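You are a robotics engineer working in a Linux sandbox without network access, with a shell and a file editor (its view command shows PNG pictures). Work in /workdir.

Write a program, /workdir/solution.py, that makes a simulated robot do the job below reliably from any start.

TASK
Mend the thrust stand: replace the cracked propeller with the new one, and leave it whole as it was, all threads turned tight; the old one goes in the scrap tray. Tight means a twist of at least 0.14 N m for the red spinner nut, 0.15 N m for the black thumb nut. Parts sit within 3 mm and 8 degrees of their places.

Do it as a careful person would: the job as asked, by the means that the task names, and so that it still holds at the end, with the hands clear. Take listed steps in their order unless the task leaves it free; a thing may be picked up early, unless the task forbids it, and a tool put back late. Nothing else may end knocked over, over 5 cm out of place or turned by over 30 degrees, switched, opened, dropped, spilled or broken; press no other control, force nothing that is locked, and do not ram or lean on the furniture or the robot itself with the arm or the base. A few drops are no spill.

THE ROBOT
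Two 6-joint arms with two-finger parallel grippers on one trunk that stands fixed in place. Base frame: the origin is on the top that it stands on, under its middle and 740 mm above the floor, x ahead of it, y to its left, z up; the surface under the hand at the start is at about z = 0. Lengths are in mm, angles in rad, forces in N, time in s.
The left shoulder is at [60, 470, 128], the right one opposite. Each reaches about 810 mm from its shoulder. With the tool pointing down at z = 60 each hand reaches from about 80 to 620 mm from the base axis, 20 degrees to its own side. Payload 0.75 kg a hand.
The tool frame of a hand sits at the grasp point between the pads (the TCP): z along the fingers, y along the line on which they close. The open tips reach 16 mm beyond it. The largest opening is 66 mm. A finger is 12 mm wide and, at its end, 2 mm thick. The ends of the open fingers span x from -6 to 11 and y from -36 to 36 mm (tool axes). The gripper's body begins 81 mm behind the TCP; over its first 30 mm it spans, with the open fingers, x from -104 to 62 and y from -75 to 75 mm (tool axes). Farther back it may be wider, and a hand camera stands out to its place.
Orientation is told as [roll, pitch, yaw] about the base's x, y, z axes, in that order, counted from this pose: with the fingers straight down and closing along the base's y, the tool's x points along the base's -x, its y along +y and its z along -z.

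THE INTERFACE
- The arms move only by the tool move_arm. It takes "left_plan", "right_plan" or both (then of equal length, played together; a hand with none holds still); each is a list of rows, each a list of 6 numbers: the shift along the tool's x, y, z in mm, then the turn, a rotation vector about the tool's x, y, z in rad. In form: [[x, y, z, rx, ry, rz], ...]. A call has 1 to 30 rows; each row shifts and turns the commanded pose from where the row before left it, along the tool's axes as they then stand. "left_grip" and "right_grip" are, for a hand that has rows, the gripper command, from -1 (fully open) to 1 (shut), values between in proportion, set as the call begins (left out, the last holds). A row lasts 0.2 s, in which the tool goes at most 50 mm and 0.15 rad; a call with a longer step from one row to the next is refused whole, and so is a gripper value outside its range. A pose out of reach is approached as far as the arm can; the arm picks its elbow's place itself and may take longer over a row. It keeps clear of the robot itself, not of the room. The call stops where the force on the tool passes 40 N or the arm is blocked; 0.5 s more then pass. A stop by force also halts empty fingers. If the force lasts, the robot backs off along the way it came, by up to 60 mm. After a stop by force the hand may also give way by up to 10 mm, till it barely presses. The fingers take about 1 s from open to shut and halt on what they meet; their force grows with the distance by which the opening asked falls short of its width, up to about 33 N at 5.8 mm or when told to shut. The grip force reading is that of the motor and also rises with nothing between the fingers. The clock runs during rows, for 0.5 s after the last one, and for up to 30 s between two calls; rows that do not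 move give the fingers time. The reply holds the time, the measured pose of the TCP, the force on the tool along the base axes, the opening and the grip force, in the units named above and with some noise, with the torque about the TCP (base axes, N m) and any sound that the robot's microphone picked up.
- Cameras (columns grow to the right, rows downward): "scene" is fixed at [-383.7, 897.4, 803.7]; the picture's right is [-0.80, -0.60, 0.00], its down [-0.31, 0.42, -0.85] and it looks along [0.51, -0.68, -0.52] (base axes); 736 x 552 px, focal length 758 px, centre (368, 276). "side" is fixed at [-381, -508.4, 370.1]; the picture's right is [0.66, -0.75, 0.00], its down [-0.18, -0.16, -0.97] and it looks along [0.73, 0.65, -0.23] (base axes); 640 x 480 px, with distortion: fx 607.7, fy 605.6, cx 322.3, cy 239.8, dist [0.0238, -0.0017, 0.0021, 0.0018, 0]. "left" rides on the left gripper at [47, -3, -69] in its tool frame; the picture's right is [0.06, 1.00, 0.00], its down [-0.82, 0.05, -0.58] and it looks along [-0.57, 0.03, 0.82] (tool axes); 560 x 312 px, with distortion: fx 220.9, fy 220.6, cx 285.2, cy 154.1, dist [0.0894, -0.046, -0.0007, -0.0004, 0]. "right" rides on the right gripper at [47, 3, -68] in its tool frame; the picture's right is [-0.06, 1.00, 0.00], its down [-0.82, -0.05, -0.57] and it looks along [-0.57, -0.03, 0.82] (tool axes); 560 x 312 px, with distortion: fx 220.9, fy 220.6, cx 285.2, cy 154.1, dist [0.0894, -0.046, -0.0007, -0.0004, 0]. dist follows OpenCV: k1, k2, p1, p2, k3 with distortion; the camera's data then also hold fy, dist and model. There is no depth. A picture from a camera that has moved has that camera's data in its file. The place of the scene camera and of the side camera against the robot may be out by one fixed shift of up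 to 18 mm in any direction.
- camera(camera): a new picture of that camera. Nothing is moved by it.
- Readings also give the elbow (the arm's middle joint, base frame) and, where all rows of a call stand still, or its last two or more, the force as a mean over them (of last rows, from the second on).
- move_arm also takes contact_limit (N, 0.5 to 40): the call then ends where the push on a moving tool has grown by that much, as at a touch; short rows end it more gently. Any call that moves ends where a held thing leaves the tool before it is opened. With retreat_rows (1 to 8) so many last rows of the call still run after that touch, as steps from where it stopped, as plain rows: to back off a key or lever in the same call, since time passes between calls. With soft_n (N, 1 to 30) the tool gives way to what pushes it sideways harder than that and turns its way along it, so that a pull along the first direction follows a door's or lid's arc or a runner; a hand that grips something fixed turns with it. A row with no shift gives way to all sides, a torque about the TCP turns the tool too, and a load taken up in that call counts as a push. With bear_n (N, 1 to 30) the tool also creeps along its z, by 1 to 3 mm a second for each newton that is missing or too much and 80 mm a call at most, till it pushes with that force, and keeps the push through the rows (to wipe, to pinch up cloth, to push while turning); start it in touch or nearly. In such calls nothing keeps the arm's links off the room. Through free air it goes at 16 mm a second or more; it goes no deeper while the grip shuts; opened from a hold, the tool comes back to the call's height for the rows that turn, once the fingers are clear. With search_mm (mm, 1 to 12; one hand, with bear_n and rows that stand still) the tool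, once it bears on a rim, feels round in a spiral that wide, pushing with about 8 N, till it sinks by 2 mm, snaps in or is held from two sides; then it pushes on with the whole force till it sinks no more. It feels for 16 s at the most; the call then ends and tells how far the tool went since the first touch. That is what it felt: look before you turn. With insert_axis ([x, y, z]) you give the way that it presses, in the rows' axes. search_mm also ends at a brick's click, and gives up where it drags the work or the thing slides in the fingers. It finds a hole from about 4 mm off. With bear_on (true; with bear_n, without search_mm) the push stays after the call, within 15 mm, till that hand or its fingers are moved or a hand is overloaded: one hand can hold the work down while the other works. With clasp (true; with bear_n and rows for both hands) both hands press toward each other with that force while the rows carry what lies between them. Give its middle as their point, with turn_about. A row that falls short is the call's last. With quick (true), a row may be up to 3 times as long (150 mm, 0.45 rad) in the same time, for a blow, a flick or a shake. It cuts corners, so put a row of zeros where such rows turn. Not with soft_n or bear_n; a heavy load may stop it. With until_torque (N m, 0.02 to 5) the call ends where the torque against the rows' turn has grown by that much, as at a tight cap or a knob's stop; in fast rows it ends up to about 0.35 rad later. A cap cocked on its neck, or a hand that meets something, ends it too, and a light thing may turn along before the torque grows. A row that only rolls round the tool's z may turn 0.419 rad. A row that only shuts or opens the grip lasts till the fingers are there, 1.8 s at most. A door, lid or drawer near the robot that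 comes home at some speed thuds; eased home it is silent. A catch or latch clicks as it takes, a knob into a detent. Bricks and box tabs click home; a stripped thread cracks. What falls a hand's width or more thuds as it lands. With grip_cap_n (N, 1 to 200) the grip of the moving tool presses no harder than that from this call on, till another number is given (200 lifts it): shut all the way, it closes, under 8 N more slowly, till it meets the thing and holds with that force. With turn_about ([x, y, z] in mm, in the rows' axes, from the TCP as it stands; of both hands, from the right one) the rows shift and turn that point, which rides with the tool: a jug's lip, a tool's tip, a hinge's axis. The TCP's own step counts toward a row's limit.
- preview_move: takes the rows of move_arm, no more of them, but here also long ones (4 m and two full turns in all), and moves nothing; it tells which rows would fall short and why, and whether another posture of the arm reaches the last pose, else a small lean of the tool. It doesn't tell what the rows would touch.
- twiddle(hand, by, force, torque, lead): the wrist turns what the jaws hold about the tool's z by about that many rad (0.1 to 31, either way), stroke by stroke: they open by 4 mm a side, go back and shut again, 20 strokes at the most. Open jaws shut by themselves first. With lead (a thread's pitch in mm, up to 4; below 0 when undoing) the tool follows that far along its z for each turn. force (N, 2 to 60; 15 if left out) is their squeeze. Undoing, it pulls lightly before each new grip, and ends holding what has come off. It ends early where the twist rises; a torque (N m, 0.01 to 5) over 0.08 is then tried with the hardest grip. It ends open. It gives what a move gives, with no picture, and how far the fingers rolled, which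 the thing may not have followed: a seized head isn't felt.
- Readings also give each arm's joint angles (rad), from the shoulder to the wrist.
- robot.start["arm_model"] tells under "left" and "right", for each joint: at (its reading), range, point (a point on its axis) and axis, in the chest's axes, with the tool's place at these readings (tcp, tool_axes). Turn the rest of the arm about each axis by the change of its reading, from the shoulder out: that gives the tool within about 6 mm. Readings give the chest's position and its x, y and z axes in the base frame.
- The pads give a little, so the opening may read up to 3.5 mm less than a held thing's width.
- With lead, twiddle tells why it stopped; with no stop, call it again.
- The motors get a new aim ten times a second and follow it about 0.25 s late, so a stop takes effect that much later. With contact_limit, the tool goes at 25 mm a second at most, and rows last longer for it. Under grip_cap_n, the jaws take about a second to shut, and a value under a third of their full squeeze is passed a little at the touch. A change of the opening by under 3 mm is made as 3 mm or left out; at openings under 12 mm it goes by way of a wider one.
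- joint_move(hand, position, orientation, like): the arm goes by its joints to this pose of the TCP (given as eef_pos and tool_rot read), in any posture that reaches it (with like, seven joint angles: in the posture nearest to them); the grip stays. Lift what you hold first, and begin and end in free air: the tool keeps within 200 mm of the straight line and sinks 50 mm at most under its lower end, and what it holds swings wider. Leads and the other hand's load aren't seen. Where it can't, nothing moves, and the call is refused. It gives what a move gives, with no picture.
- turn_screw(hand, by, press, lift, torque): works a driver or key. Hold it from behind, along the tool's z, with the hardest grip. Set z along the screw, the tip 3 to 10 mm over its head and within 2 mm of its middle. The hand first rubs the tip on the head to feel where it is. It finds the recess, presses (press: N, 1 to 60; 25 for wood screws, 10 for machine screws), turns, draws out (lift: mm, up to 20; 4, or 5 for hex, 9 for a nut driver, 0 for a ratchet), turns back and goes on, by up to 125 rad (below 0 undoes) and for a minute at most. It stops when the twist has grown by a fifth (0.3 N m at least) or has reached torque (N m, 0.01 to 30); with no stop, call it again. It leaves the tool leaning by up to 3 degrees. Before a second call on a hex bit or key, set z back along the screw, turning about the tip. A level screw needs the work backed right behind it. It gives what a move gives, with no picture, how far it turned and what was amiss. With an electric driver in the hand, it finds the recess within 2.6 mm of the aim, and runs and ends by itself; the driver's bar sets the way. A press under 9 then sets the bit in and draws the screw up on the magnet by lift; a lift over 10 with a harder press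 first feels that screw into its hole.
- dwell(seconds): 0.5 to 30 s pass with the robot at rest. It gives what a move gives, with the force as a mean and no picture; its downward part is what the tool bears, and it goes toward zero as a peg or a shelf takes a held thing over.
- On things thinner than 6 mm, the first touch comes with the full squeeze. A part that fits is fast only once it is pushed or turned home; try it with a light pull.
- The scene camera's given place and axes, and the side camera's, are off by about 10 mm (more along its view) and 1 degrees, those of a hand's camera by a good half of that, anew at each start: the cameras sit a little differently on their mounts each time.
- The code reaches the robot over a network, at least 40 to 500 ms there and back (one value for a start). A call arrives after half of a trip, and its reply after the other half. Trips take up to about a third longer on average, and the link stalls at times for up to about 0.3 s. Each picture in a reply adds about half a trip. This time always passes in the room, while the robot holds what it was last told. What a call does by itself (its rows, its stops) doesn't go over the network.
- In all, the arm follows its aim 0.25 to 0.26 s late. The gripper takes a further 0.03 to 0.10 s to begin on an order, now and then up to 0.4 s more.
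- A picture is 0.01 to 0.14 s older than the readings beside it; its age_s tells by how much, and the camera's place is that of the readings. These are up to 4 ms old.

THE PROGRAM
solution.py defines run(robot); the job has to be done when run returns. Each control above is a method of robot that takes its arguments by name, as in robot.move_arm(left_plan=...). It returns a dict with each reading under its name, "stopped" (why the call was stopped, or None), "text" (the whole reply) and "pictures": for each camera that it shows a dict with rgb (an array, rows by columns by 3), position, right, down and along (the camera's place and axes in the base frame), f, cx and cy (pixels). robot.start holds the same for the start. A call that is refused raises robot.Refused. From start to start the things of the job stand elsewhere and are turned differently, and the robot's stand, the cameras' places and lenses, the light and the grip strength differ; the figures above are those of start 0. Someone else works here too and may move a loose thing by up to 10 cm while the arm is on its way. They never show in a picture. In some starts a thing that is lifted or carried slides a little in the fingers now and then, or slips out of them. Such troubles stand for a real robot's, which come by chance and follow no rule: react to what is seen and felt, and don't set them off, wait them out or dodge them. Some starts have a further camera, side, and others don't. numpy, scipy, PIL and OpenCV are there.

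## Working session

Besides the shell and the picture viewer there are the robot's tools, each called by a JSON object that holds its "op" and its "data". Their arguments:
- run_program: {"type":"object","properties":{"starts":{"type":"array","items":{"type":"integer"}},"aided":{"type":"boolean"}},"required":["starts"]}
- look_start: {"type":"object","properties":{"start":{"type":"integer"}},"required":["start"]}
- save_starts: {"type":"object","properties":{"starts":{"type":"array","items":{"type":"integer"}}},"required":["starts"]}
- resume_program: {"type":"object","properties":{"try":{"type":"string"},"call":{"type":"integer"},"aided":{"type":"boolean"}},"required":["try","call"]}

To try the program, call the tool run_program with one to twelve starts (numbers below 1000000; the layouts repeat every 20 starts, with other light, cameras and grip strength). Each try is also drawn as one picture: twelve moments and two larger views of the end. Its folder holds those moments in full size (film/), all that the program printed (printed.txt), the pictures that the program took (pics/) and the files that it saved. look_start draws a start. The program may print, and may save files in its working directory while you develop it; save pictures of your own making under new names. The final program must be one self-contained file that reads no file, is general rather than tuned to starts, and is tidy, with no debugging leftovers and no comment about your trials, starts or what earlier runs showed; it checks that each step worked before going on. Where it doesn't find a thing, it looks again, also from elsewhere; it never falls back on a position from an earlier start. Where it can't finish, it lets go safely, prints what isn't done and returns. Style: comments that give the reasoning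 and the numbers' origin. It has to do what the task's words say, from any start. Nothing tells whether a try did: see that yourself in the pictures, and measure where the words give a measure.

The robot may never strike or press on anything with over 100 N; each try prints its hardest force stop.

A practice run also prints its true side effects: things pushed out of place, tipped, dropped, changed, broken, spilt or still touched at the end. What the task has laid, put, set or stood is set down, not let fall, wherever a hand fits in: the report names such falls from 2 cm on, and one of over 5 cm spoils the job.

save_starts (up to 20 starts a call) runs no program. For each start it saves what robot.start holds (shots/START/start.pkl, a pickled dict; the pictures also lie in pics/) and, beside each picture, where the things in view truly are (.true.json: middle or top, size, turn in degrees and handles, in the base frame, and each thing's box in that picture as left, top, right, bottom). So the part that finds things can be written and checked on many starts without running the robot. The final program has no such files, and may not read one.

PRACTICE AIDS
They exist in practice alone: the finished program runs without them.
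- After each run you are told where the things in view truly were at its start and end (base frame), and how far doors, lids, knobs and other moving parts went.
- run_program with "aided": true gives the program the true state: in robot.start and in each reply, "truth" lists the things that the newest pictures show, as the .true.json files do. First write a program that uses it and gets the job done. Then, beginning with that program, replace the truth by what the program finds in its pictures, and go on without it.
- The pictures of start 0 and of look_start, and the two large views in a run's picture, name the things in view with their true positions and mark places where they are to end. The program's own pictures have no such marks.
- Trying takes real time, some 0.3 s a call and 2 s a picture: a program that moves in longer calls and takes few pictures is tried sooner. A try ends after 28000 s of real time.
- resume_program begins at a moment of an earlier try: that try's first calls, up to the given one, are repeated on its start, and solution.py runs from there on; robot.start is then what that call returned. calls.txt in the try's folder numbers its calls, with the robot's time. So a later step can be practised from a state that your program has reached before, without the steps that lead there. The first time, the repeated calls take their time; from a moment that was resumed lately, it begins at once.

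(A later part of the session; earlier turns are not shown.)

```bash
cd /workdir/dev; wc -l src/*; cat src/e_job.py
```

```text
  100 src/a_head.py
  191 src/b_shapes.py
  160 src/c_vision.py
  246 src/d_arm.py
  697 src/e_job.py
 1394 total
# ----------------------------------------------------------------------------
# The job
# ----------------------------------------------------------------------------

@dataclass(eq=False)
class Thing:
    name: str
    kind: Kind
    arm: Arm
    seat: tuple = None     # of its foot, in the stand's frame
    pin_top: float = 0.    # of the stud or shaft that it goes over
    torque: float = 0.     # N m that make it tight; 0 if it has no thread
    wish: tuple = None     # where to park it if the table is bare there, in the stand's frame
    pose: np.ndarray = None  # where it was last known to be
    mounted: bool = False  # whether it is on its stud or the shaft ...
    screwed: bool = False  # ... and whether its thread holds it there
    spot: np.ndarray = None  # the parking place kept for it

    @property
    def opening(self):
        return self.kind.width + 15  # room for the hand to be 5 mm off and more


CELL = 5  # the table is mapped in squares this wide, as far as the arms can work on it
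CELLS = np.stack(np.mgrid[-150:525:CELL, -600:605:CELL, 0:1], -1)[:, :, 0].astype(float)
READINGS_DOUBT = (7, 7, 7, .07, .07, .07)  # how far a camera may be off before its first fix
FIXED_DOUBT = (4, 4, 4, .03, .03, .03)     # ... and after it
EIGHTHS = [upright((0, 0, 0), k * np.pi / 4) for k in range(8)]
ATTEMPTS = 6
MOST_LEAN = .6    # rad at which the hand's body still clears the tray's rim
FINGER_ROOM = 45  # the open, flaring fingers need this much bare table round a part
TWIST_NOISE = .03  # N m by which readings of the same twist scatter
MOST_STROKES = 14  # a thread takes about seven strokes of the wrist
# Where to aim beside the measured pin, try by try: the rings are a little over the play
# apart, and their middle makes up for the fits' bias of 0.4 mm along the camera's view.
AIMS = np.vstack([np.zeros((2, 3)), lathe((-1.1, 0), (1.1, 0), (-2, 0), (2, 0), count=3)]) - (.4, 0, 0)


class Job:
    def __init__(self, robot):
        self.robot = robot
        self.left, self.right = Arm(robot, "left"), Arm(robot, "right")
        self.active = None  # the arm that is out of its resting place
        self.stand = self.bare = self.tray = None
        self.parts = []

    # Getting about

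    def cruise(self, arm):
        """The TCP height at which hand and load clear the stand by 12 mm."""
        tops = [part.seat[2] + part.kind.height for part in self.parts if part.mounted]
        return max(tops + [STUD_TOP]) + max(arm.load.kind.grasp if arm.load else 0, 22) + 12

    def travel(self, arm, goal, opening=None):
        """Rise, cross over everything and come down on the goal; one arm works at a time."""
        if self.active not in (None, arm):
            self.rest(self.active)
        self.active = arm
        height = self.cruise(arm)
        if norm((arm.pose - goal)[:2, 3]) < 30:
            height = min(height, goal[2, 3])
        if arm.pose[2, 3] < height - 3:
            arm.go(at_height(arm.pose, height))
        arm.go(*[at_height(goal, height)] * int(goal[2, 3] < height - 3), goal, opening=opening)

    def rest(self, arm):
        self.travel(arm, pointing_down((220, 340 * arm.side, 200)))
        self.active = None

    @staticmethod
    def lookouts(arm):
        """Poses that together show an arm's half of the table.

        The fingers leave a hand camera a strip of 20 to 30 degrees, so the hand tilts
        by no more than that from one to the next.
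        """
        return [pointing_down((x, y * arm.side, z), lean=lean) for x, y, z, lean in
                ((130, 240, 240, -.6), (170, 260, 180, -.4), (150, 130, 240, -.3),
                 (200, 200, 240, 0), (220, 200, 240, .45))]

    # Finding things

    def look_round(self):
        """Calibrate the hands, find the stand and the loose things, and map the bare table."""
        fixed = [View(picture, white_balance(picture))
                 for name, picture in self.robot.start["pictures"].items() if name in ("scene", "side")]
        surveys = {arm: self.survey(arm) for arm in (self.left, self.right)}
        views = sum(surveys.values(), [])
        self.locate_stand(self.densest(fixed + views, "yellow", 75, 60))
        for arm, survey in surveys.items():
            for view in survey:
                arm.place_camera(view)
        self.bare = np.any([view.shows("table", CELLS) > .5 for view in views], axis=0)
        self.list_parts()
        self.new.pose = raised(self.densest(views, "orange", PEG_SEAT + 4, 40), PEG_SEAT)
        self.tray.pose = self.densest(views, "red", TRAY.height / 2, 60)
        self.find(self.new)
        self.find(self.tray)  # now, because a propeller in the hand will hide much of it
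        for part in [self.guard, self.spinner, self.washer] + self.nuts:  # the largest chooses first
            if self.choose_spot(part) < -8:
                raise GiveUp(f"there is no room to put the {part.name} down")

    def survey(self, arm):
        """Calibrate a hand's camera and take its pictures of the table."""
        views, calibrated = [], False
        for lookout in self.lookouts(arm):
            arm.go(lookout)
            calibrated = calibrated or arm.calibrate()
            views.append(arm.snap())
        self.rest(arm)
        if not calibrated:
            raise GiveUp(f"the {arm.name} camera does not show the fingers clearly")
        for view in views:
            arm.place_camera(view)
            arm.mask_fingers(view)
        return views

    @staticmethod
    def densest(views, colour, height, size):
        """The place on the table over which most of a colour shows at that height."""
        points = CELLS + height * UP
        votes = sum(view.shows(colour, points) for view in views)
        voters = sum(view.sees(points, view.hidden) for view in views)
        density = cv2.GaussianBlur(votes / np.maximum(voters, 1), None, size / CELL,
                                   borderType=cv2.BORDER_CONSTANT)
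        return upright(CELLS.reshape(-1, 3)[density.argmax()])

    def locate_stand(self, guess):
        """Place the stand from two close looks with each hand; these are the first fixes."""
        sightings = []
        for arm in (self.left, self.right):
            good = []
            for x, y, z in ((-25, 70, 170), (-25, 150, 170), (-70, 40, 200), (10, 110, 200), (-70, 120, 160)):
                self.travel(arm, pointing_down(placed(guess, (x, y * arm.side, z))), 66)
                view = arm.look()
                found = self.sight_stand(view, good[-1][2] if good else None, guess)
                if found.share > .3:
                    good.append((arm, view, found.pose))
                if len(good) == 2:
                    break
            else:
                raise GiveUp(f"the {arm.name} camera does not find the thrust stand")
            sightings += good
        # The readings' angles are poor but their shifts are good, so the stand's
        # heading comes from how each hand moved between its two looks.
        read = np.array([view.reading[:3, 3] for _, view, _ in sightings])
        seen = np.array([placed(inv(stand), view.reading[:3, 3]) for _, view, stand in sightings])
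        read_moves, seen_moves = ((p[1::2] - p[::2]) @ (1, 1j, 0) for p in (read, seen))
        yaw = np.angle(read_moves @ seen_moves.conj())
        self.stand = at_height(upright((read - placed(upright((0, 0, 0), yaw), seen)).mean(0), yaw), 0)
        for arm, view, stand in sightings:
            view.eye = self.stand @ inv(stand) @ view.eye
            arm.add_fix(view)

    @staticmethod
    def sight_stand(view, earlier, guess):
        """Fit the stand with its guard on, in a view whose camera may be degrees off."""
        def best(edges, guesses, reaches):
            fits = [fit([view], edges, T, READINGS_DOUBT, reaches, view.eye[:3, 3]) for T in guesses]
            return max(fits, key=lambda found: found.hits)
        places = likely_places(view, GUARD, raised(guess, GUARD_SEAT), 70, count=8)
        guard = best(GUARD.edges, places + [raised(guess if earlier is None else earlier, GUARD_SEAT)], FAR)
        # The wires look the same every eighth of a turn; the stand below does not.
        return best(STAND_EDGES + [wire_flanks(GUARD_SEAT)],
                    [guard.pose @ pose(-GUARD_SEAT * UP) @ turn for turn in EIGHTHS], NEAR)

    def look_at_stand(self, arm, touching=False):
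        """A view placed by the stand. Unless the hand is pressing, the arm learns from it."""
        view = arm.look()
        guarded = self.guard.mounted and arm.load is not self.guard
        edges = STAND_EDGES + [wire_flanks(GUARD_SEAT)] * guarded
        found = fit([view], edges, self.stand, FIXED_DOUBT, pivot=view.eye[:3, 3])
        if found.hits > 100:  # a clear view gives 150 to 500; below 100 a fit can be 2 mm off
            if guarded:  # the guard has 0.8 mm of play on the studs, so the stand has the last word
                found = fit([view], STAND_EDGES + STUDS_ON_TABS * (arm.load is not None), found.pose,
                            (1, 1, .01, 1e-4, 1e-4, .007), NEAR[2:])
            view.eye = self.stand @ inv(found.pose) @ view.eye
            if not touching:
                arm.add_fix(view)
        return view

    @staticmethod
    def measure(view, kind, guess, reaches=NEAR):
        """Fit a resting thing close to the guess; the share is 0 if too little of it shows."""
        turn = .1 if kind.period else .3 if tilt_of(guess) > .1 else 1e-4
        T, hits, share = fit([view], kind.edges, guess, (5, 5, 3, .01, .01, turn), reaches)
        return Fit(moved(guess, step_between(guess, T) * (1, 1, 1, 0, 0, 1)), hits, share * (hits > 35))

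    def confirm(self, thing):
        """Look whether a thing is where it should be, and measure it anew.

        Clutter is unlikely at just that place, so fewer edges will do than in a search.
        """
        view = thing.arm.look()
        found = max((self.measure(view, thing.kind, thing.pose, reaches) for reaches in (NEAR, FAR)),
                    key=lambda found: found.share)
        if found.share < .7 * thing.kind.share:
            return False
        thing.pose = found.pose
        return True

    def find(self, thing):
        """Look for a loose thing: where it was, then round about, then all over."""
        arm, kind = thing.arm, thing.kind
        x, y = min(thing.pose[0, 3] - 20, self.stand[0, 3]), thing.pose[1, 3]
        height = 230 if kind is TRAY else kind.height + 105
        viewpoints = [pointing_down((x, y, height))]
        viewpoints += [pointing_down((max(x, 130), y, 230), lean=lean) for lean in (0, .45, -.45)]
        others = [part.pose for part in self.parts if part is not thing and part.kind is kind]
        for viewpoint in filter(arm.reaches, viewpoints + self.lookouts(arm)):
            self.travel(arm, viewpoint, None if arm.load else 66)
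            view = arm.look()
            around, radius = (thing.pose, 140) if viewpoint is viewpoints[0] else (viewpoint, 300)
            guesses = [place for level in kind.levels
                       for place in likely_places(view, kind, at_height(around, level), radius)]
            guesses.append(upright((*thing.pose[:2, 3], kind.levels[0]), yaw_of(thing.pose)))
            fits = [self.measure(view, kind, guess) for guess in guesses]
            # Among so many poses one may fit any clutter, so these are tried on bare table only.
            fits += [self.measure(view, kind, guess @ turn @ toppled) for toppled in kind.toppled
                     for guess in guesses if view.shows("table", placed(guess, kind.outside)).mean() > .6
                     for turn in EIGHTHS]
            if kind is GUARD:  # its wires look the same every eighth of a turn
                fits = [found._replace(pose=found.pose @ turn) for found in fits for turn in EIGHTHS
                        if tabs_show(view, found.pose @ turn) > .6]
            fits = [found for found in fits if found.share > kind.share
                    and all(norm((found.pose - other)[:2, 3]) > 15 for other in others)]
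            if fits:
                thing.pose = max(fits, key=lambda found: found.share).pose
                return view
        raise GiveUp(f"the {thing.name} is not to be found")

    # Parking

    def list_parts(self):
        """The parts, their seats, and the arm and the parking place for each."""
        # Ties go to the right arm: the tray takes up much of the left side.
        middle = self.left if self.stand[1, 3] > 25 else self.right
        self.nuts = [Thing(f"{arm.name} thumb nut", NUT, arm, (0, POST_Y * arm.side, 74), STUD_TOP, .15,
                           (-105, 150 * arm.side)) for arm in (self.right, self.left)]
        self.guard = Thing("guard", GUARD, middle, (0, 0, GUARD_SEAT), STUD_TOP - 35,
                           wish=placed(inv(self.stand), (70, 215 * middle.side, 0))[:2])
        self.spinner = Thing("spinner nut", SPINNER, middle, (0, 0, 70), SHAFT_TOP, .14, (-100, 20 * middle.side))
        self.washer = Thing("washer", WASHER, middle, (0, 0, 60), SHAFT_TOP, wish=(-100, 80 * middle.side))
        self.old = Thing("cracked propeller", OLD_PROPELLER, self.left, (0, 0, 50), SHAFT_TOP, wish=(-100, 200))
        self.new = Thing("new propeller", NEW_PROPELLER, self.right, (0, 0, 50), SHAFT_TOP, wish=(-70, -250))
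        self.tray = Thing("scrap tray", TRAY, self.left)
        self.parts = self.nuts + [self.guard, self.spinner, self.washer, self.old, self.new]
        for part in self.parts:
            part.pose = self.stand @ pose(part.seat)
            part.mounted, part.screwed = part is not self.new, part.torque > 0

    def choose_spot(self, part):
        """Keep the bare place nearest to a part's wish at which part and hand have room.

        Gives the room to spare there.
        """
        def distance_to(point):
            return norm(CELLS[..., :2] - point[:2], axis=-1)

        free = cv2.medianBlur(np.uint8(self.bare), 3)
        for other in self.parts:
            place = other.spot if other.mounted else other.pose
            if other is not part and place is not None:
                for y, radius in other.kind.footprint:
                    free[distance_to(placed(place, (0, y, 0))) < radius] = 0
        room = CELL * cv2.distanceTransform(np.pad(free, 1), cv2.DIST_L2, 5)[1:-1, 1:-1]
        margins = [np.roll(room, -round(y / CELL), 1) - radius - 8 for y, radius in part.kind.footprint]
        margins.append(room - FINGER_ROOM)
        # The hand is 75 mm wide each way and must clear the trunk's foot (radius 55),
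        # the arm's own (105) and the posts; its bracket, 104 mm long, the guard's knob.
        margins.append(distance_to(np.zeros(2)) - 140)
        margins += [distance_to(part.arm.shoulder) - 190, 540 - distance_to(part.arm.shoulder)]
        margins += [distance_to(placed(self.stand, (0, y, 0))) - 95 for y in (-POST_Y, POST_Y)]
< truncated lines 280-394 >
...wins.
        """
        kind, tool = arm.load.kind, view.eye @ inv(arm.mount)

        def fitted(sunk, shift, reaches):
            return fit([view], kind.edges, raised(tool @ arm.hold, -sunk),
                       shift + (.03, .03, .1 if kind.period else 1e-4), reaches, placed(tool, 12 * UP))

        found = max(fitted(0, (2, 2, 1), NEAR), fitted(0, (5, 2, .5), FAR),
                    fitted(0, (.3, .3, 5), NEAR), fitted(7, (.3, .3, 5), NEAR), key=lambda found: found.hits)
        if found.share > .25:
            arm.hold = inv(tool) @ found.pose

    @staticmethod
    def grip_pose(part, yaw=0., lean=0.):
        """The tool pose for gripping a part where it is; yaw and lean are for round ones."""
        arm, kind = part.arm, part.kind
        if kind is GUARD:
            yaw = wrapped(yaw_of(part.pose), np.pi)
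        elif kind.period:  # across the blades, with the camera on the shoulder's side
            yaw = wrapped(yaw_of(part.pose), np.pi) - arm.side * np.pi / 2
        if kind is OLD_PROPELLER:  # leaning, the arm on the tray's side reaches the shaft too
            return pointing_down(placed(part.pose, 6.5 * UP), yaw, .42) @ pose((-2, 0, -15))
        # The hand leans about its fingertips, and rises as far as their corners dip.
        tips = placed(part.pose, (kind.grasp - 12 + 9 * abs(lean)) * UP)
        return pointing_down(tips, yaw, lean) @ pose(-12 * UP)

    def clearance(self, part, tool):
        """How far the open hand, at a pose by a loose part, stays from everything else."""
        guard = self.guard.pose[:3, 3]
        columns = [(part.arm.shoulder, 80, 200), (np.zeros(3), 30, 400),  # place, radius, top
                   (guard, 100, guard[2] + 45), (guard, 20, guard[2] + GUARD.height)]
        columns += [(placed(self.stand, (0, y, 0)), 15, 94) for y in (-POST_Y, 0, POST_Y)]
        columns += [(other.pose[:3, 3], 15, other.kind.height + 5) for other in self.parts
                    if not (other is part or other.mounted or other.kind.period)]
        hand = placed(tool, HAND)
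        return min(np.maximum(norm((hand - place)[:, :2], axis=1) - radius, hand[:, 2] - top).min()
                   for place, radius, top in columns)

    def with_room(self, part, view, tools):
        """Those of the tool poses at which the hand has room; the freest and least turned first."""
        def cost(tool):
            tips = placed(tool, box((0, 8), (-28, -22, 22, 28), (16,))) * (1, 1, 0)
            cramped = max(4 - self.clearance(part, tool), 0)
            return .15 * abs(yaw_of(tool)) + tilt_of(tool) + cramped / 10 - view.shows("table", tips).mean()

        for tool in sorted(tools, key=cost):
            # The outlines of the hand and of the columns are together some 5 mm too wide.
            if self.clearance(part, tool) > -5 and part.arm.can_come_down_on(tool):
                yield tool

    def choose_grip(self, part, view):
        """The tool's pose for taking a loose part, in the part's frame."""
        if part.kind.period:  # its shape leaves no choice
            return inv(part.pose) @ self.grip_pose(part)
        if tilt_of(part.pose) < .1:
            tools = [self.grip_pose(part, k * np.pi / 8, lean) for k in range(-4, 5) for lean in (0, -.35, .35)]
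        else:
            # The hand leans a toppled part's way now, and the other way to stand it up. It may
            # also swing about the part's axis, until the lower fingertip nears the table.
            tools = [moved(self.grip_pose(part, yaw_of(part.pose) + yaw, sense * lean),
                           np.r_[0, 0, 0, swing * part.pose[:3, 2]], part.pose[:3, 3])
                     for yaw, sense in ((0, -1), (np.pi, 1)) for lean in (.15, .3, .45) for swing in (0, -.28, .28)]
        tool = next(self.with_room(part, view, tools), None)
        if tool is None:
            raise GiveUp(f"the {part.name} lies where the hand cannot get at it")
        return inv(part.pose) @ tool

    def pick_up(self, part):
        """Take a loose part, looking again on the way down in case it has been moved."""
        arm, before = part.arm, part.pose
        view = self.find(part)
        if norm((part.pose - before)[:2, 3]) > 30:  # how it lies shows best from right above
            view = self.find(part)
        grip = self.choose_grip(part, view)
        self.travel(arm, raised(part.pose @ grip, 60), part.opening)
        for height in (32, 14):
            arm.go(raised(part.pose @ grip, height), speed=8)
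            if not self.confirm(part):
                raise Setback("it is no longer where it was seen")
        arm.go(raised(part.pose @ grip, 6), speed=4)
        arm.settle(part.pose @ grip)
        self.close_on(part)
        self.lift_clear(part, 20)
        self.measure_hold(arm, arm.look())

    @staticmethod
    def lift_clear(part, by):
        """Lift in short steps, each of which brings the part back over its pin."""
        arm, start = part.arm, part.arm.pose
        for height in np.linspace(0, by, int(by / 8) + 2)[1:]:
            arm.go(raised(start, height), speed=4)
            if arm.held_back(raised(start, height), firmly=True):
                arm.fingers(part.opening)
                raise Setback("it does not come up")
        part.mounted = False

    def turn_on_shaft(self, propeller, view):
        """How far a propeller on the shaft is turned from the stand's long side."""
        found = max((fit([view], propeller.kind.edges, self.stand @ upright(propeller.seat, yaw),
                         (.3, .3, .3, .01, .01, .1)) for yaw in np.arange(-1.5, 1.6, .15)),
                    key=lambda found: found.hits)
        if found.hits < 20:  # a propeller gives 40 to 100, the bare shaft up to 10
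            propeller.mounted = False
            raise Setback("it is not on the shaft")
        return wrapped(yaw_of(inv(self.stand) @ found.pose), np.pi)

    def take_off(self, part):
        """Take a part off its stud or the shaft, unscrewing it if it has a thread."""
        arm = part.arm
        part.pose = self.stand @ pose(part.seat)
        if part.torque and not part.screwed:  # it has fallen back on the start of its thread
            part.pose = raised(part.pose, THREAD)
        self.travel(arm, raised(self.grip_pose(part), 50), part.opening)
        view = self.look_at_stand(arm)
        if part.kind in (OLD_PROPELLER, NEW_PROPELLER):  # it may have turned on the shaft
            part.pose = part.pose @ upright((0, 0, 0), self.turn_on_shaft(part, view))
        arm.go(raised(self.grip_pose(part), 28), speed=6)
        self.look_at_stand(arm)
        for height in (16, 7):
            arm.go(raised(self.grip_pose(part), height), speed=5)
        if part.screwed:
            self.unscrew(part)
        else:
            arm.settle(self.grip_pose(part))
            self.close_on(part)
        self.lift_clear(part, max(part.pin_top + 10 - (arm.pose @ arm.hold)[2, 3], 8))

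    # Threads

    def regrip(self, part, above_seat, sense):
        """Open, wind the wrist back for a full stroke in that sense, and grip the nut anew."""
        arm = part.arm
        arm.fingers(part.opening)
        arm.roll(arm.room(-sense))
        part.pose = raised(self.stand @ pose(part.seat), above_seat)
        arm.settle(self.grip_pose(part, yaw_of(arm.pose)), 1.2)
        self.close_on(part)

    @staticmethod
    def turn_nut(arm, by):
        """Roll the held nut and follow it along its thread; gives that distance."""
        advance = by * PITCH / (2 * np.pi)
        arm.roll(by, advance)
        return advance

    @staticmethod
    def comes_up(part):
        """Try the held nut with a light pull, which ends as soon as it is felt."""
        arm, start = part.arm, part.arm.pose
        for height in (3, 6, 9):
            arm.go(raised(start, height), speed=5, touching=True)
            if arm.held_back(raised(start, height)):
                break
        part.screwed = (arm.pose - start)[2, 3] < 4  # a fast nut lets the hand rise by 1.5 mm
        if part.screwed:
            arm.relax()
        return not part.screwed

    def unscrew(self, part):
        arm = part.arm
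        for stroke in range(MOST_STROKES):
            self.regrip(part, min(stroke * PITCH, THREAD), -1)
            self.turn_nut(arm, arm.room(-1))
            if self.comes_up(part):
                return
        raise GiveUp(f"the {part.name} does not come undone")

    def screw_on(self, part):
        """Turn a nut that is pressed on its thread until it is tight; False if it does not catch."""
        arm, twists, strained = part.arm, [], 0
        part.screwed = True
        left = THREAD - self.turn_nut(arm, arm.room(1))  # mm of thread
        if self.comes_up(part):
            return False
        for _ in range(MOST_STROKES):
            self.regrip(part, max(left, 0), 1)
            while arm.room(1) > .2 and strained < 2:
                # Fingers that turn on far past the seat creep off the nut, so it is met in short turns.
                by = .15 if strained else .4 if left < .8 else 2
                left -= self.turn_nut(arm, min(by, arm.room(1)))
                twists.append(arm.twist)
                friction = min(np.median(twists), .1)  # of the wrist, which shows in the reading
                strained += arm.twist - friction > part.torque + TWIST_NOISE
            if strained == 2:
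                if left > 1.5:
                    raise Setback("it jams above its seat")
                return True
        raise GiveUp(f"the {part.name} does not get tight")

    # Putting on

    def put_on(self, part):
        """Bring a held part over its pin and down on its seat, and tighten it if it is a nut."""
        arm = part.arm
        if arm.holds_askew:
            raise Setback("it sits askew in the fingers")
        seat = self.stand @ pose(part.seat)
        # The stand shows best with the tool at yaw 0, so a propeller goes on crosswise.
        entry = seat @ upright((0, 0, 0), -np.round(yaw_of(inv(arm.hold)) / (np.pi / 2)) * np.pi / 2)
        self.travel(arm, at_height(entry, part.pin_top + 22) @ inv(arm.hold))
        view = self.look_at_stand(arm)
        if part.kind is GUARD and tabs_show(view, view.eye @ inv(arm.mount) @ arm.hold) < .35:
            raise Setback("its tabs are not over the studs")
        for aim in AIMS:
            if self.enter(part, pose(aim) @ entry):
                part.mounted = True
                if self.screw_on(part) if part.torque else self.slide_down(part, entry):
                    break
                part.mounted = False
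        else:
            raise Setback("it does not go on")
        part.pose = seat
        self.let_go(part)
        # It spins freely until the spinner nut is on; 0.1 rad are within the 8 degrees allowed.
        if part.kind is NEW_PROPELLER and abs(self.turn_on_shaft(part, self.look_at_stand(arm))) > .1:
            raise Setback("it has turned on the shaft")

    def slide_down(self, part, entry):
        """Lower a part along its pin, turned as the old one was; tells whether it reaches its seat."""
        arm = part.arm
        if part.kind is NEW_PROPELLER:
            arm.go(raised(entry, 12) @ inv(arm.hold), speed=4, touching=True)
            arm.roll(arm.side * np.pi / 2)
            entry = entry @ upright((0, 0, 0), -arm.side * np.pi / 2)

        def gap_after(*heights):
            for height in heights:
                arm.go(raised(entry, height) @ inv(arm.hold), speed=4, touching=True)
            view = self.look_at_stand(arm, touching=True)
            self.measure_hold(arm, view)  # entering may have turned it in the fingers
            return norm((view.eye @ inv(arm.mount) @ arm.hold - entry)[:3, 3] * (.4, .4, 1))

        # A seated part may seem 2 mm high and 3 mm aside. One that has missed its pin is
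        # 11 mm aside, and a guard with one tab caught on top of its stud as far up.
        return gap_after(4) < 9 and gap_after(0, -3) < 3.5

    def enter(self, part, entry):
        """Lower a held part's hole over its pin; tells whether it went on."""
        arm = part.arm

        def lower_to(height):
            arm.go(at_height(entry, part.pin_top + height) @ inv(arm.hold), speed=4, touching=height < 4)

        lower_to(14)
        self.measure_hold(arm, self.look_at_stand(arm))
        for height in (9, 5, 1.5, -3):
            lower_to(height)
        if part.kind is SPINNER:  # its thread begins at its foot, so only turning tells
            return True
        lower_to(-8)
        return (arm.pose @ arm.hold)[2, 3] < part.pin_top - 3

    # The whole

    def move(self, part, deliver):
        """Take a part from wherever it is and deliver it, starting afresh after a setback."""
        for _ in range(ATTEMPTS):
            try:
                self.free_hand(part.arm)
                (self.take_off if part.mounted else self.pick_up)(part)
                return deliver(part)
            except Setback as trouble:
                print(f"{part.name}: {trouble}")
                if isinstance(trouble, Slip) and not part.screwed:
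                    # What is lost right over its pin is felt for there first.
                    part.mounted = norm((part.pose - self.stand @ pose(part.seat))[:2, 3]) < 5
        raise GiveUp(f"the {part.name} failed {ATTEMPTS} times")

    def free_hand(self, arm):
        """Leave a load on its pin or park it, and raise the open hand."""
        part = arm.load
        if part and not part.mounted:
            self.park(part)
        elif arm.pose[2, 3] < self.cruise(arm) - 3:
            arm.fingers(40)
            arm.go(at_height(arm.pose, self.cruise(arm)), speed=12)

    def steps(self):
        off = self.nuts + [self.guard, self.spinner, self.washer]
        return ([(f"take the {part.name} off", part, self.park) for part in off]
                + [("put the cracked propeller in the scrap tray", self.old, self.scrap)]
                + [(f"put the {part.name} on", part, self.put_on) for part in [self.new] + off[::-1]])

    def withdraw(self):
        """Put down what is still held, and take the hand clear."""
        for _ in range(ATTEMPTS):
            try:
                if self.active:
                    self.free_hand(self.active)
                    self.rest(self.active)
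                return
            except (Setback, GiveUp) as trouble:
                print(f"While withdrawing: {trouble}")
        print("Not done: take the hands clear")


def run(robot):
    job, steps = Job(robot), None
    try:
        job.look_round()
        steps = job.steps()
        while steps:
            job.move(*steps[0][1:])
            steps.pop(0)
        print("The propeller is replaced and all three nuts are tight.")
    except (Setback, GiveUp, robot.Refused) as trouble:
        print(f"Stopped: {trouble}")
        print("Not done:", "; ".join(step[0] for step in steps) if steps else "the whole job")
    job.withdraw()
```

```bash
cd /workdir/dev; sed -n 278,398p src/e_job.py
```

```text
        margin = np.min(margins, axis=0)
        cost = distance_to(placed(self.stand, (*part.wish, 0))) + 30 * np.maximum(5 - margin, 0)
        part.spot = upright(CELLS.reshape(-1, 3)[cost.argmin()])
        return margin.flat[cost.argmin()]

    def park(self, part):
        """Set a held part down on its spot, or on another if that is no longer bare."""
        arm = part.arm
        for _ in range(ATTEMPTS):
            self.choose_spot(part)
            tool = pointing_down(part.spot[:3, 3]) if arm.holds_askew else part.spot @ inv(arm.hold)
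            self.travel(arm, at_height(tool, self.cruise(arm)))
            view = arm.look()
            near = norm(CELLS - part.spot[:3, 3], axis=-1) < max(part.kind.footprint[0][1] - 5, FINGER_ROOM)
            taken = near & view.sees(CELLS, self.load_mask(arm, view)) & (view.shows("table", CELLS) == 0)
            if taken.sum() < 10:  # fewer cells than the smallest thing covers
                break
            self.bare &= ~taken
        if arm.holds_askew:
            part.spot = self.most_upright(part, view)
            self.travel(arm, at_height(part.spot @ inv(arm.hold), self.cruise(arm)))
        self.set_down(part, part.spot)
        part.spot = None

    def most_upright(self, part, view):
        """The pose on its spot in which a part held askew is as upright as the hand has room for.

        From a tilt that is left it rocks onto its foot, or else gets another turn.
        """
        hold = part.arm.hold
        lean = np.arctan2(-hold[0, 2], -hold[2, 2])

        def tools(most):
            tilt = pose(turn=(0, lean - np.clip(lean, -most, most), 0))
            return [part.spot @ turn @ tilt @ inv(hold) for turn in EIGHTHS]

        return next(self.with_room(part, view, tools(MOST_LEAN)), tools(0)[0]) @ hold

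    @staticmethod
    def load_mask(arm, view):
        """The pixels that the fingers and the held part cover."""
        kind = arm.load.kind
        mask = view.hiding(kind.colour) if kind.period else view.hidden.copy()  # wires or blades
        core = lathe(*[(kind.width / 2 + 3, z) for z in (kind.grasp - 25, kind.height + 2)])
        pixels = np.int32(view.project(placed(arm.hold, core), arm.mount))
        return cv2.fillConvexPoly(mask, cv2.convexHull(pixels), 1)

    def set_down(self, part, place):
        """Lower a held part until it is felt to stand, let go, and see that it stands."""
        arm = part.arm
        arm.go(raised(place, 28) @ inv(arm.hold))
        self.measure_hold(arm, arm.look())
        for height in (16, 8, 4, 1, -1.5, -4, -7, -10, -13):
            goal = raised(place, height) @ inv(arm.hold)
            arm.go(goal, speed=4, touching=height < 8)
            if arm.held_back(goal):
                break
        part.pose = moved(place, step_between(place, arm.pose @ arm.hold) * (1, 1, 0, 0, 0, 1))
        self.let_go(part)
        if not self.confirm(part):
            self.find(part)

    @staticmethod
    def let_go(part):
        arm = part.arm
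        arm.go(raised(arm.pose, 1), touching=True)  # so that the opening fingers drag nothing
        arm.fingers(part.opening)
        arm.go(raised(arm.pose, 35), speed=10)

    def scrap(self, part):
        """Lay the held propeller lengthwise in the middle of the tray."""
        arm, tray = part.arm, self.tray

        def over_tray(height):
            # Of the two ways round, take the one that leans the hand toward its shoulder.
            tray.pose = min(tray.pose, tray.pose @ upright((0, 0, 0), np.pi),
                            key=lambda T: norm(arm.to_wrist(T @ inv(arm.hold))))
            self.travel(arm, at_height(tray.pose, height) @ inv(arm.hold))
            return self.confirm(tray)

        for _ in range(ATTEMPTS):
            if over_tray(150) and over_tray(70):
                break
            self.find(tray)
        else:
            raise Setback("the scrap tray is not where it seems to be")
        self.set_down(part, raised(tray.pose, TRAY_FLOOR))
        if np.any(abs(placed(inv(tray.pose), part.pose[:3, 3])[:2]) > (45, 40)):
            raise Setback("it is not in the tray")

    # Taking hold

    def close_on(self, part):
        """Shut the fingers and see that they have met the part."""
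        arm = part.arm
        arm.fingers(0)
        # The pads give by up to 3.5 mm.
        if not -5 < arm.opening - part.kind.width < 3:
            if arm.opening < part.kind.width / 2:  # there is only the bare pin
                part.mounted = part.screwed = False
            raise Setback("the fingers did not meet it")
        arm.load, arm.hold = part, inv(arm.pose) @ part.pose
        arm.hold[1, 3] = 0  # the fingers centre it
        if not part.kind.period:  # a round part counts as heading the way the tool does
            arm.hold = arm.hold @ upright((0, 0, 0), yaw_of(inv(arm.hold)))

    def measure_hold(self, arm, view):
        """See how the load sits in the fingers, if the picture shows it clearly.

        The camera looks down at a slant, so a part that has slid down looks much like
        one that has shifted sideways. Each is fitted by itself, and the sharper fit wins.
        """
        kind, tool = arm.load.kind, view.eye @ inv(arm.mount)

        def fitted(sunk, shift, reaches):
            return fit([view], kind.edges, raised(tool @ arm.hold, -sunk),
                       shift + (.03, .03, .1 if kind.period else 1e-4), reaches, placed(tool, 12 * UP))

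        found = max(fitted(0, (2, 2, 1), NEAR), fitted(0, (5, 2, .5), FAR),
                    fitted(0, (.3, .3, 5), NEAR), fitted(7, (.3, .3, 5), NEAR), key=lambda found: found.hits)
        if found.share > .25:
```

```bash
cd /workdir/dev; cat src/a_head.py src/b_shapes.py
```

```text
"""Mend the thrust stand: swap the cracked propeller for the new one.

The thumb nuts, the guard, the spinner nut and the washer come off and are parked
on bare table; the cracked propeller goes in the scrap tray; the new one goes on
the shaft, and the rest goes back in reverse order.

The arms' readings are millimetres and degrees off, while the holes leave about
half a millimetre of play. So all fine work rests on the hand cameras, by fitting
shape models to edges in their pictures: the fingers show how a camera sits on its
hand, the stand shows where the hand is, and a part shows how it lies or is held.

Lengths are in mm, angles in rad. A pose is a 4 x 4 matrix. A step between poses is
six numbers: a shift and a rotation vector, both in base axes.
"""
from collections import namedtuple
from dataclasses import dataclass

import cv2
import numpy as np
from numpy.linalg import inv, norm, solve
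from scipy.spatial.transform import Rotation


class Setback(Exception):
    """A step failed in a way that a fresh attempt may put right."""


class Slip(Setback):
    """The held part has left the fingers."""


class GiveUp(Exception):
    """The job cannot be finished."""


# ----------------------------------------------------------------------------
# Poses
# ----------------------------------------------------------------------------

UP = np.array([0., 0., 1.])
FINGERS_DOWN = np.diag([-1., 1., -1., 1.])  # the tool at roll = pitch = yaw = 0


def pose(place=(0, 0, 0), turn=(0, 0, 0)):
    T = np.eye(4)
    T[:3, :3] = cv2.Rodrigues(np.array(turn, float))[0]
    T[:3, 3] = place
    return T


def upright(place, yaw=0.):
    return pose(place, yaw * UP)


def pointing_down(place, yaw=0., lean=0.):
    """A tool pose; a positive lean swings the wrist over to the camera's side."""
    return upright(place, yaw) @ pose(turn=(0, -lean, 0)) @ FINGERS_DOWN


def yaw_of(T):
    """Heading of a part or of the tool: both have their y along the base's at 0."""
    return np.arctan2(-T[0, 1], T[1, 1])


def tilt_of(T):
    """Angle between the z axis and the vertical, or the tool's z for a hold."""
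    return np.arctan2(norm(T[:2, 2]), abs(T[2, 2]))


def moved(T, step, pivot=None):
    """T after a step that turns it about the pivot (by default its own origin)."""
    pivot = T[:3, 3] if pivot is None else pivot
    return pose(pivot + step[:3], step[3:]) @ pose(-pivot) @ T


def step_between(A, B):
    turn = Rotation.from_matrix(B[:3, :3] @ A[:3, :3].T).as_rotvec()
    return np.r_[B[:3, 3] - A[:3, 3], turn]


def raised(T, by):
    return pose(by * UP) @ T


def at_height(T, z):
    return raised(T, z - T[2, 3])


def placed(T, points):
    return np.asarray(points, float) @ T[:3, :3].T + T[:3, 3]


def unit(v):
    return v / (norm(v, axis=-1, keepdims=True) + 1e-12)


def wrapped(angle, period):
    return (angle + period / 2) % period - period / 2


# ----------------------------------------------------------------------------
# Shapes. Their sizes were measured by fitting these models to close pictures.
# Each has its origin in the middle of its foot, z up and its long side along y.
# ----------------------------------------------------------------------------

# trace(view, eye) gives points on an edge and its direction there, seen from the
# camera pose eye. Across the edge, the mix of the picture's layers (red, green,
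# blue, yellowness; the table's blue is 1) rises by more than least. Things of the
# colours in behind may cover it.
Edge = namedtuple("Edge", "trace mix least behind", defaults=[()])
DARK = (1 / 3, 1 / 3, 1 / 3, 0)
LIGHT = (-1 / 3, -1 / 3, -1 / 3, 0)
NOT_BLUE = (-1, 0, 1, 0)
NOT_RED = (1, 0, 0, 0)
YELLOW = (0, 0, 0, -1)
NOT_YELLOW = (0, 0, 0, 1)


def box(xs, ys, zs):
    return np.array([[x, y, z] for x in xs for y in ys for z in zs], float)


def lathe(*profile, y=0, count=24):
    """Points on a turned body, from its (radius, height) profile."""
    a = np.arange(count) * 2 * np.pi / count
    return np.vstack([np.c_[r * np.cos(a), y + r * np.sin(a), z + 0 * a] for r, z in profile])


def stretch_of(start, end, count, margin):
    """Points and directions along a straight edge, short of its ends."""
    start, end = np.array(start, float), np.array(end, float)
    share = np.linspace(margin, 1 - margin, count)[:, None]
    return start + share * (end - start), np.tile(unit(end - start), (count, 1))


def joined(pieces):
    return [np.vstack(column) for column in zip(*pieces)]


def solid(corners, mix, spacing, least=.12):
    """The silhouette of the convex body that has these corners."""
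    def trace(view, eye):
        rays = corners - eye[:3, 3]
        z = unit(unit(rays).mean(0))
        y = unit(np.cross(z, eye[:3, 0]))
        flat = rays @ np.c_[np.cross(y, z), y] / np.maximum(rays @ z, 1)[:, None]
        hull = corners[cv2.convexHull(np.float32(1000 * flat), returnPoints=False)[:, 0]]
        sides = np.roll(hull, -1, 0) - hull
        run = np.r_[0, np.cumsum(norm(sides, axis=1))]
        marks = np.arange(spacing / 2, run[-1], spacing)
        side = np.searchsorted(run, marks) - 1
        along = unit(sides[side])
        return hull[side] + along * (marks - run[side])[:, None], along
    return Edge(trace, mix, least)


def from_above(edge):
    """An edge on a top face, which is not looked for unless that faces the camera."""
    def trace(view, eye):
        points, along = edge.trace(view, eye)
        shown = unit(eye[:3, 3] - points)[:, 2] > .35
        return points[shown], along[shown]
    return edge._replace(trace=trace)


def trace_fingers(view, eye):
    """Back, end and inner edge of both fingers, in the tool frame."""
    points, along = joined([stretch_of((9.0, 1.51, 15.83), (18.3, 22.74, -31.42), 30, .035),
                            stretch_of((-.51, -.06, 15.93), (8.78, -.02, 15.95), 8, .15),
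                            stretch_of((-23.07, 6.14, -44.65), (-.97, -.04, 15.64), 30, .03)])
    points[:, 1] += view.opening / 2
    return joined([(points, along), (points * (1, -1, 1), along * (-1, 1, -1))])


# A generous outline of one shut finger, for masking it out of the pictures.
FINGER_OUTLINE = np.array([(10, 0, 17), (-2, -1, 17), (-25, 4, -45), (-25, 60, -45),
                           (22, 70, -36), (22, 22, -36)], float)
# Points on the hand as it reaches for a nut: its fingers flare from their tips to its body.
HAND = np.vstack([box(np.linspace(back, front, 9), np.linspace(-side, side, 9), (z,))
                  for back, front, side, z in ((-6, 11, 22, 16), (-11, 13, 28, 3), (-15, 15, 33, -10),
                                               (-23, 19, 45, -35), (-25, 25, 70, -58), (-104, 62, 75, -81))])


def guard_wires():
    """Centre lines of the guard's five rings and eight spokes, between the joints."""
    bends = [(19.1, 63.6), (42.9, 55.6), (69.9, 46), (96.8, 36.5), (96.8, 2.3)]
    pieces = []
    for (r, z), count in zip(bends[1:] + [(96.8, 19.4)], (6, 8, 10, 10, 10)):
        a = (np.arange(.5, 8)[:, None] + np.linspace(.12, .88, count)).ravel() * np.pi / 4
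        pieces.append((np.c_[r * np.cos(a), r * np.sin(a), z + 0 * a],
                       np.c_[-np.sin(a), np.cos(a), 0 * a]))
    for a in np.arange(.5, 8) * np.pi / 4:
        spoke = [(r * np.cos(a), r * np.sin(a), z) for r, z in bends]
        pieces += [stretch_of(start, end, 6, .2) for start, end in zip(spoke, spoke[1:])]
    return joined(pieces)


WIRES, WIRE_DIRECTIONS = guard_wires()


def wire_flanks(foot):
    """Both flanks of the guard's 3 mm wires, with its foot at this height."""
    def trace(view, eye):
        wires = WIRES + foot * UP
        flank = 1.53 * unit(np.cross(WIRE_DIRECTIONS, wires - eye[:3, 3]))
        return joined([(wires + flank, WIRE_DIRECTIONS), (wires - flank, -WIRE_DIRECTIONS)])
    return Edge(trace, YELLOW, .4)


def blade(side):
    """A propeller blade: a flat ellipsoid, pitched by 0.3 rad."""
    ball = lathe(*[(np.sin(a), np.cos(a)) for a in np.linspace(0, np.pi, 19)], count=12)
    flat = ball[:, [0, 2, 1]] * (9.3, 41.2, 1.6)
    return placed(pose((0, 47.3, 5), (0, .3, 0)), flat) * (side, side, 1)


POST_Y = 112     # the guard's two posts stand this far to either side of the shaft
STUD_TOP = 87.5  # height of the threaded studs on the posts
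SHAFT_TOP = 77
GUARD_SEAT = 36  # height of the guard's foot while its tabs lie on the posts
TRAY_FLOOR = 4
PEG_SEAT = 18    # the new propeller waits on a peg, on a block this high
PITCH = 1.       # of all three threads, which are right-handed
THREAD = 6       # a nut that rests on its thread's start is this far above its seat

STAND_EDGES = [
    solid(box((-47.5, 48), (-130.1, 129.8), (0, 9.7)), NOT_BLUE, 4, .06),  # base plate
    solid(box((-41.4, -14.4), (-95.3, -43), (9.7, 26)), DARK, 3),          # display
    solid(box((-37.1, -18.7), (-91.7, -47), (26,)), LIGHT, 3),             # its face
    solid(box((-19.7, 19.8), (-19.8, 19.7), (25.7, 27.6)), DARK, 3),       # motor mount
    solid(box((19, 41.6), (-83.9, -39.2), (9.7, 16.9)), NOT_RED, 3),       # blue controller
] + [solid(lathe((r, foot), (r, top), y=y), NOT_BLUE, r / 2, .06)          # posts, studs
     for y in (-POST_Y, POST_Y) for r, foot, top in ((5.9, 9.7, 70.5), (2.95, 70.5, STUD_TOP))]
STAND_EDGES = [edge._replace(behind=("yellow", "orange")) for edge in STAND_EDGES]
STUDS_ON_TABS = [solid(lathe((2.95, 74), (2.95, STUD_TOP), y=y), NOT_YELLOW, .5, .4) for y in (-POST_Y, POST_Y)]


@dataclass(eq=False)
class Kind:
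    """How a kind of thing looks and is held."""
    edges: list
    colour: str
    inside: np.ndarray      # points that show its colour from any side ...
    outside: np.ndarray     # ... and points round it that do not
    share: float = .6       # of its edges that must be found: more than clutter gives
    period: float = 0.      # the turn after which it fits its place again; 0 if round
    height: float = 0.
    width: float = 0.       # where it is gripped
    grasp: float = 0.       # TCP above its foot; the fingertips are 16 mm lower
    footprint: tuple = ((0, 13),)  # discs (y, radius) that cover it
    levels: tuple = (0,)    # heights at which it may lie when loose
    toppled: tuple = ()     # the poses in which it may come to rest after a knock or a fall


ON_ITS_SIDE = pose((-10, 0, 12), (0, np.pi / 2, 0))
ON_TWO_RIMS = pose((-8, 0, 5), (0, np.arctan2(7.1, 12.15 - 6.4), 0))  # a thumb nut's collar and knurl
NUT = Kind([solid(lathe((6.4, 0), (12.15, 7.1), (12.15, 18)), DARK, 1),
            from_above(solid(lathe((3, 18)), DARK, .7, .04))],
           "dark", lathe((4, 13), (9, 13), count=8), lathe((22, 12), count=16),
           height=18, width=24, grasp=22, toppled=(ON_TWO_RIMS, ON_ITS_SIDE))
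SPINNER = Kind([solid(lathe((12.7, 0), (12.7, 12.6), (11.35, 15.5), (9, 19), (5.9, 22.5), (1.7, 25)),
                      (-.2, 1, 0, 0), 1)],
               "red", lathe((4, 10), (9, 10), count=8), lathe((22, 10), count=16),
               height=25, width=25, grasp=19, toppled=(ON_ITS_SIDE,))
# The washer's side mirrors its surroundings, so only its top face has clear edges.
WASHER = Kind([solid(lathe((11, 9)), NOT_BLUE, 1, .06), solid(lathe((2.8, 9)), DARK, .7)],
              "grey", lathe((6, 9), (9, 9), count=8), lathe((19, 6), count=16),
              height=9, width=22, grasp=18)
TABS = box((-9, -6, 6, 9), (-120, -112, -105, 105, 112, 120), (38,))  # round the guard's two holes
GUARD = Kind([wire_flanks(0)]
             + [solid(lathe((3.8, 38), y=y), NOT_YELLOW, 1, .4) for y in (-POST_Y, POST_Y)],
             "yellow", np.vstack([WIRES[::5], TABS]), lathe((57, 50), (145, 36)), share=.35, period=np.pi,
             height=83, width=26, grasp=84, footprint=((0, 100), (-POST_Y, 17), (POST_Y, 17)))
BLADES = dict(inside=box((-3, 3), (-75, -55, -35, 35, 55, 75), (4,)),
              outside=np.vstack([box((-20, 20), (-60, 60), (4,)), box((-3, 3), (-98, 98), (4,))]),
              share=.35, period=np.pi, height=10, width=18, grasp=17.5,
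              footprint=tuple((y, 20) for y in (0, -35, 35, -70, 70)))
HUB = lathe((8.9, 0), (8.9, 10))
NEW_PROPELLER = Kind([solid(blade(side), NOT_BLUE, 2, .3) for side in (1, -1)]
                     + [solid(HUB, (-.5, .5, .3, 0), 1), solid(lathe((3, 10)), NOT_RED, .5)],
                     "orange", levels=(PEG_SEAT, 0), **BLADES)
OLD_PROPELLER = Kind([solid(body, (1, -.6, 0, 0), spacing, .08)  # shows on red and on blue
                      for body, spacing in ((blade(1), 2), (blade(-1), 2), (HUB, 1))]
                     + [solid(lathe((3, 10)), DARK, .5)],
                     "dark", levels=(TRAY_FLOOR, 0), **BLADES)
TRAY = Kind([solid(box((-55, 55), (-115, 115), (0, 28)), (-1, 1, 0, 0), 2)], "red",
            box((-45, 0, 45), (-105, -50, 0, 50, 105), (24,)),
            np.vstack([box((-75, 75), (-90, -30, 30, 90), (18,)), box((-30, 0, 30), (-135, 135), (18,))]),
            share=.45, period=np.pi, height=28)
```

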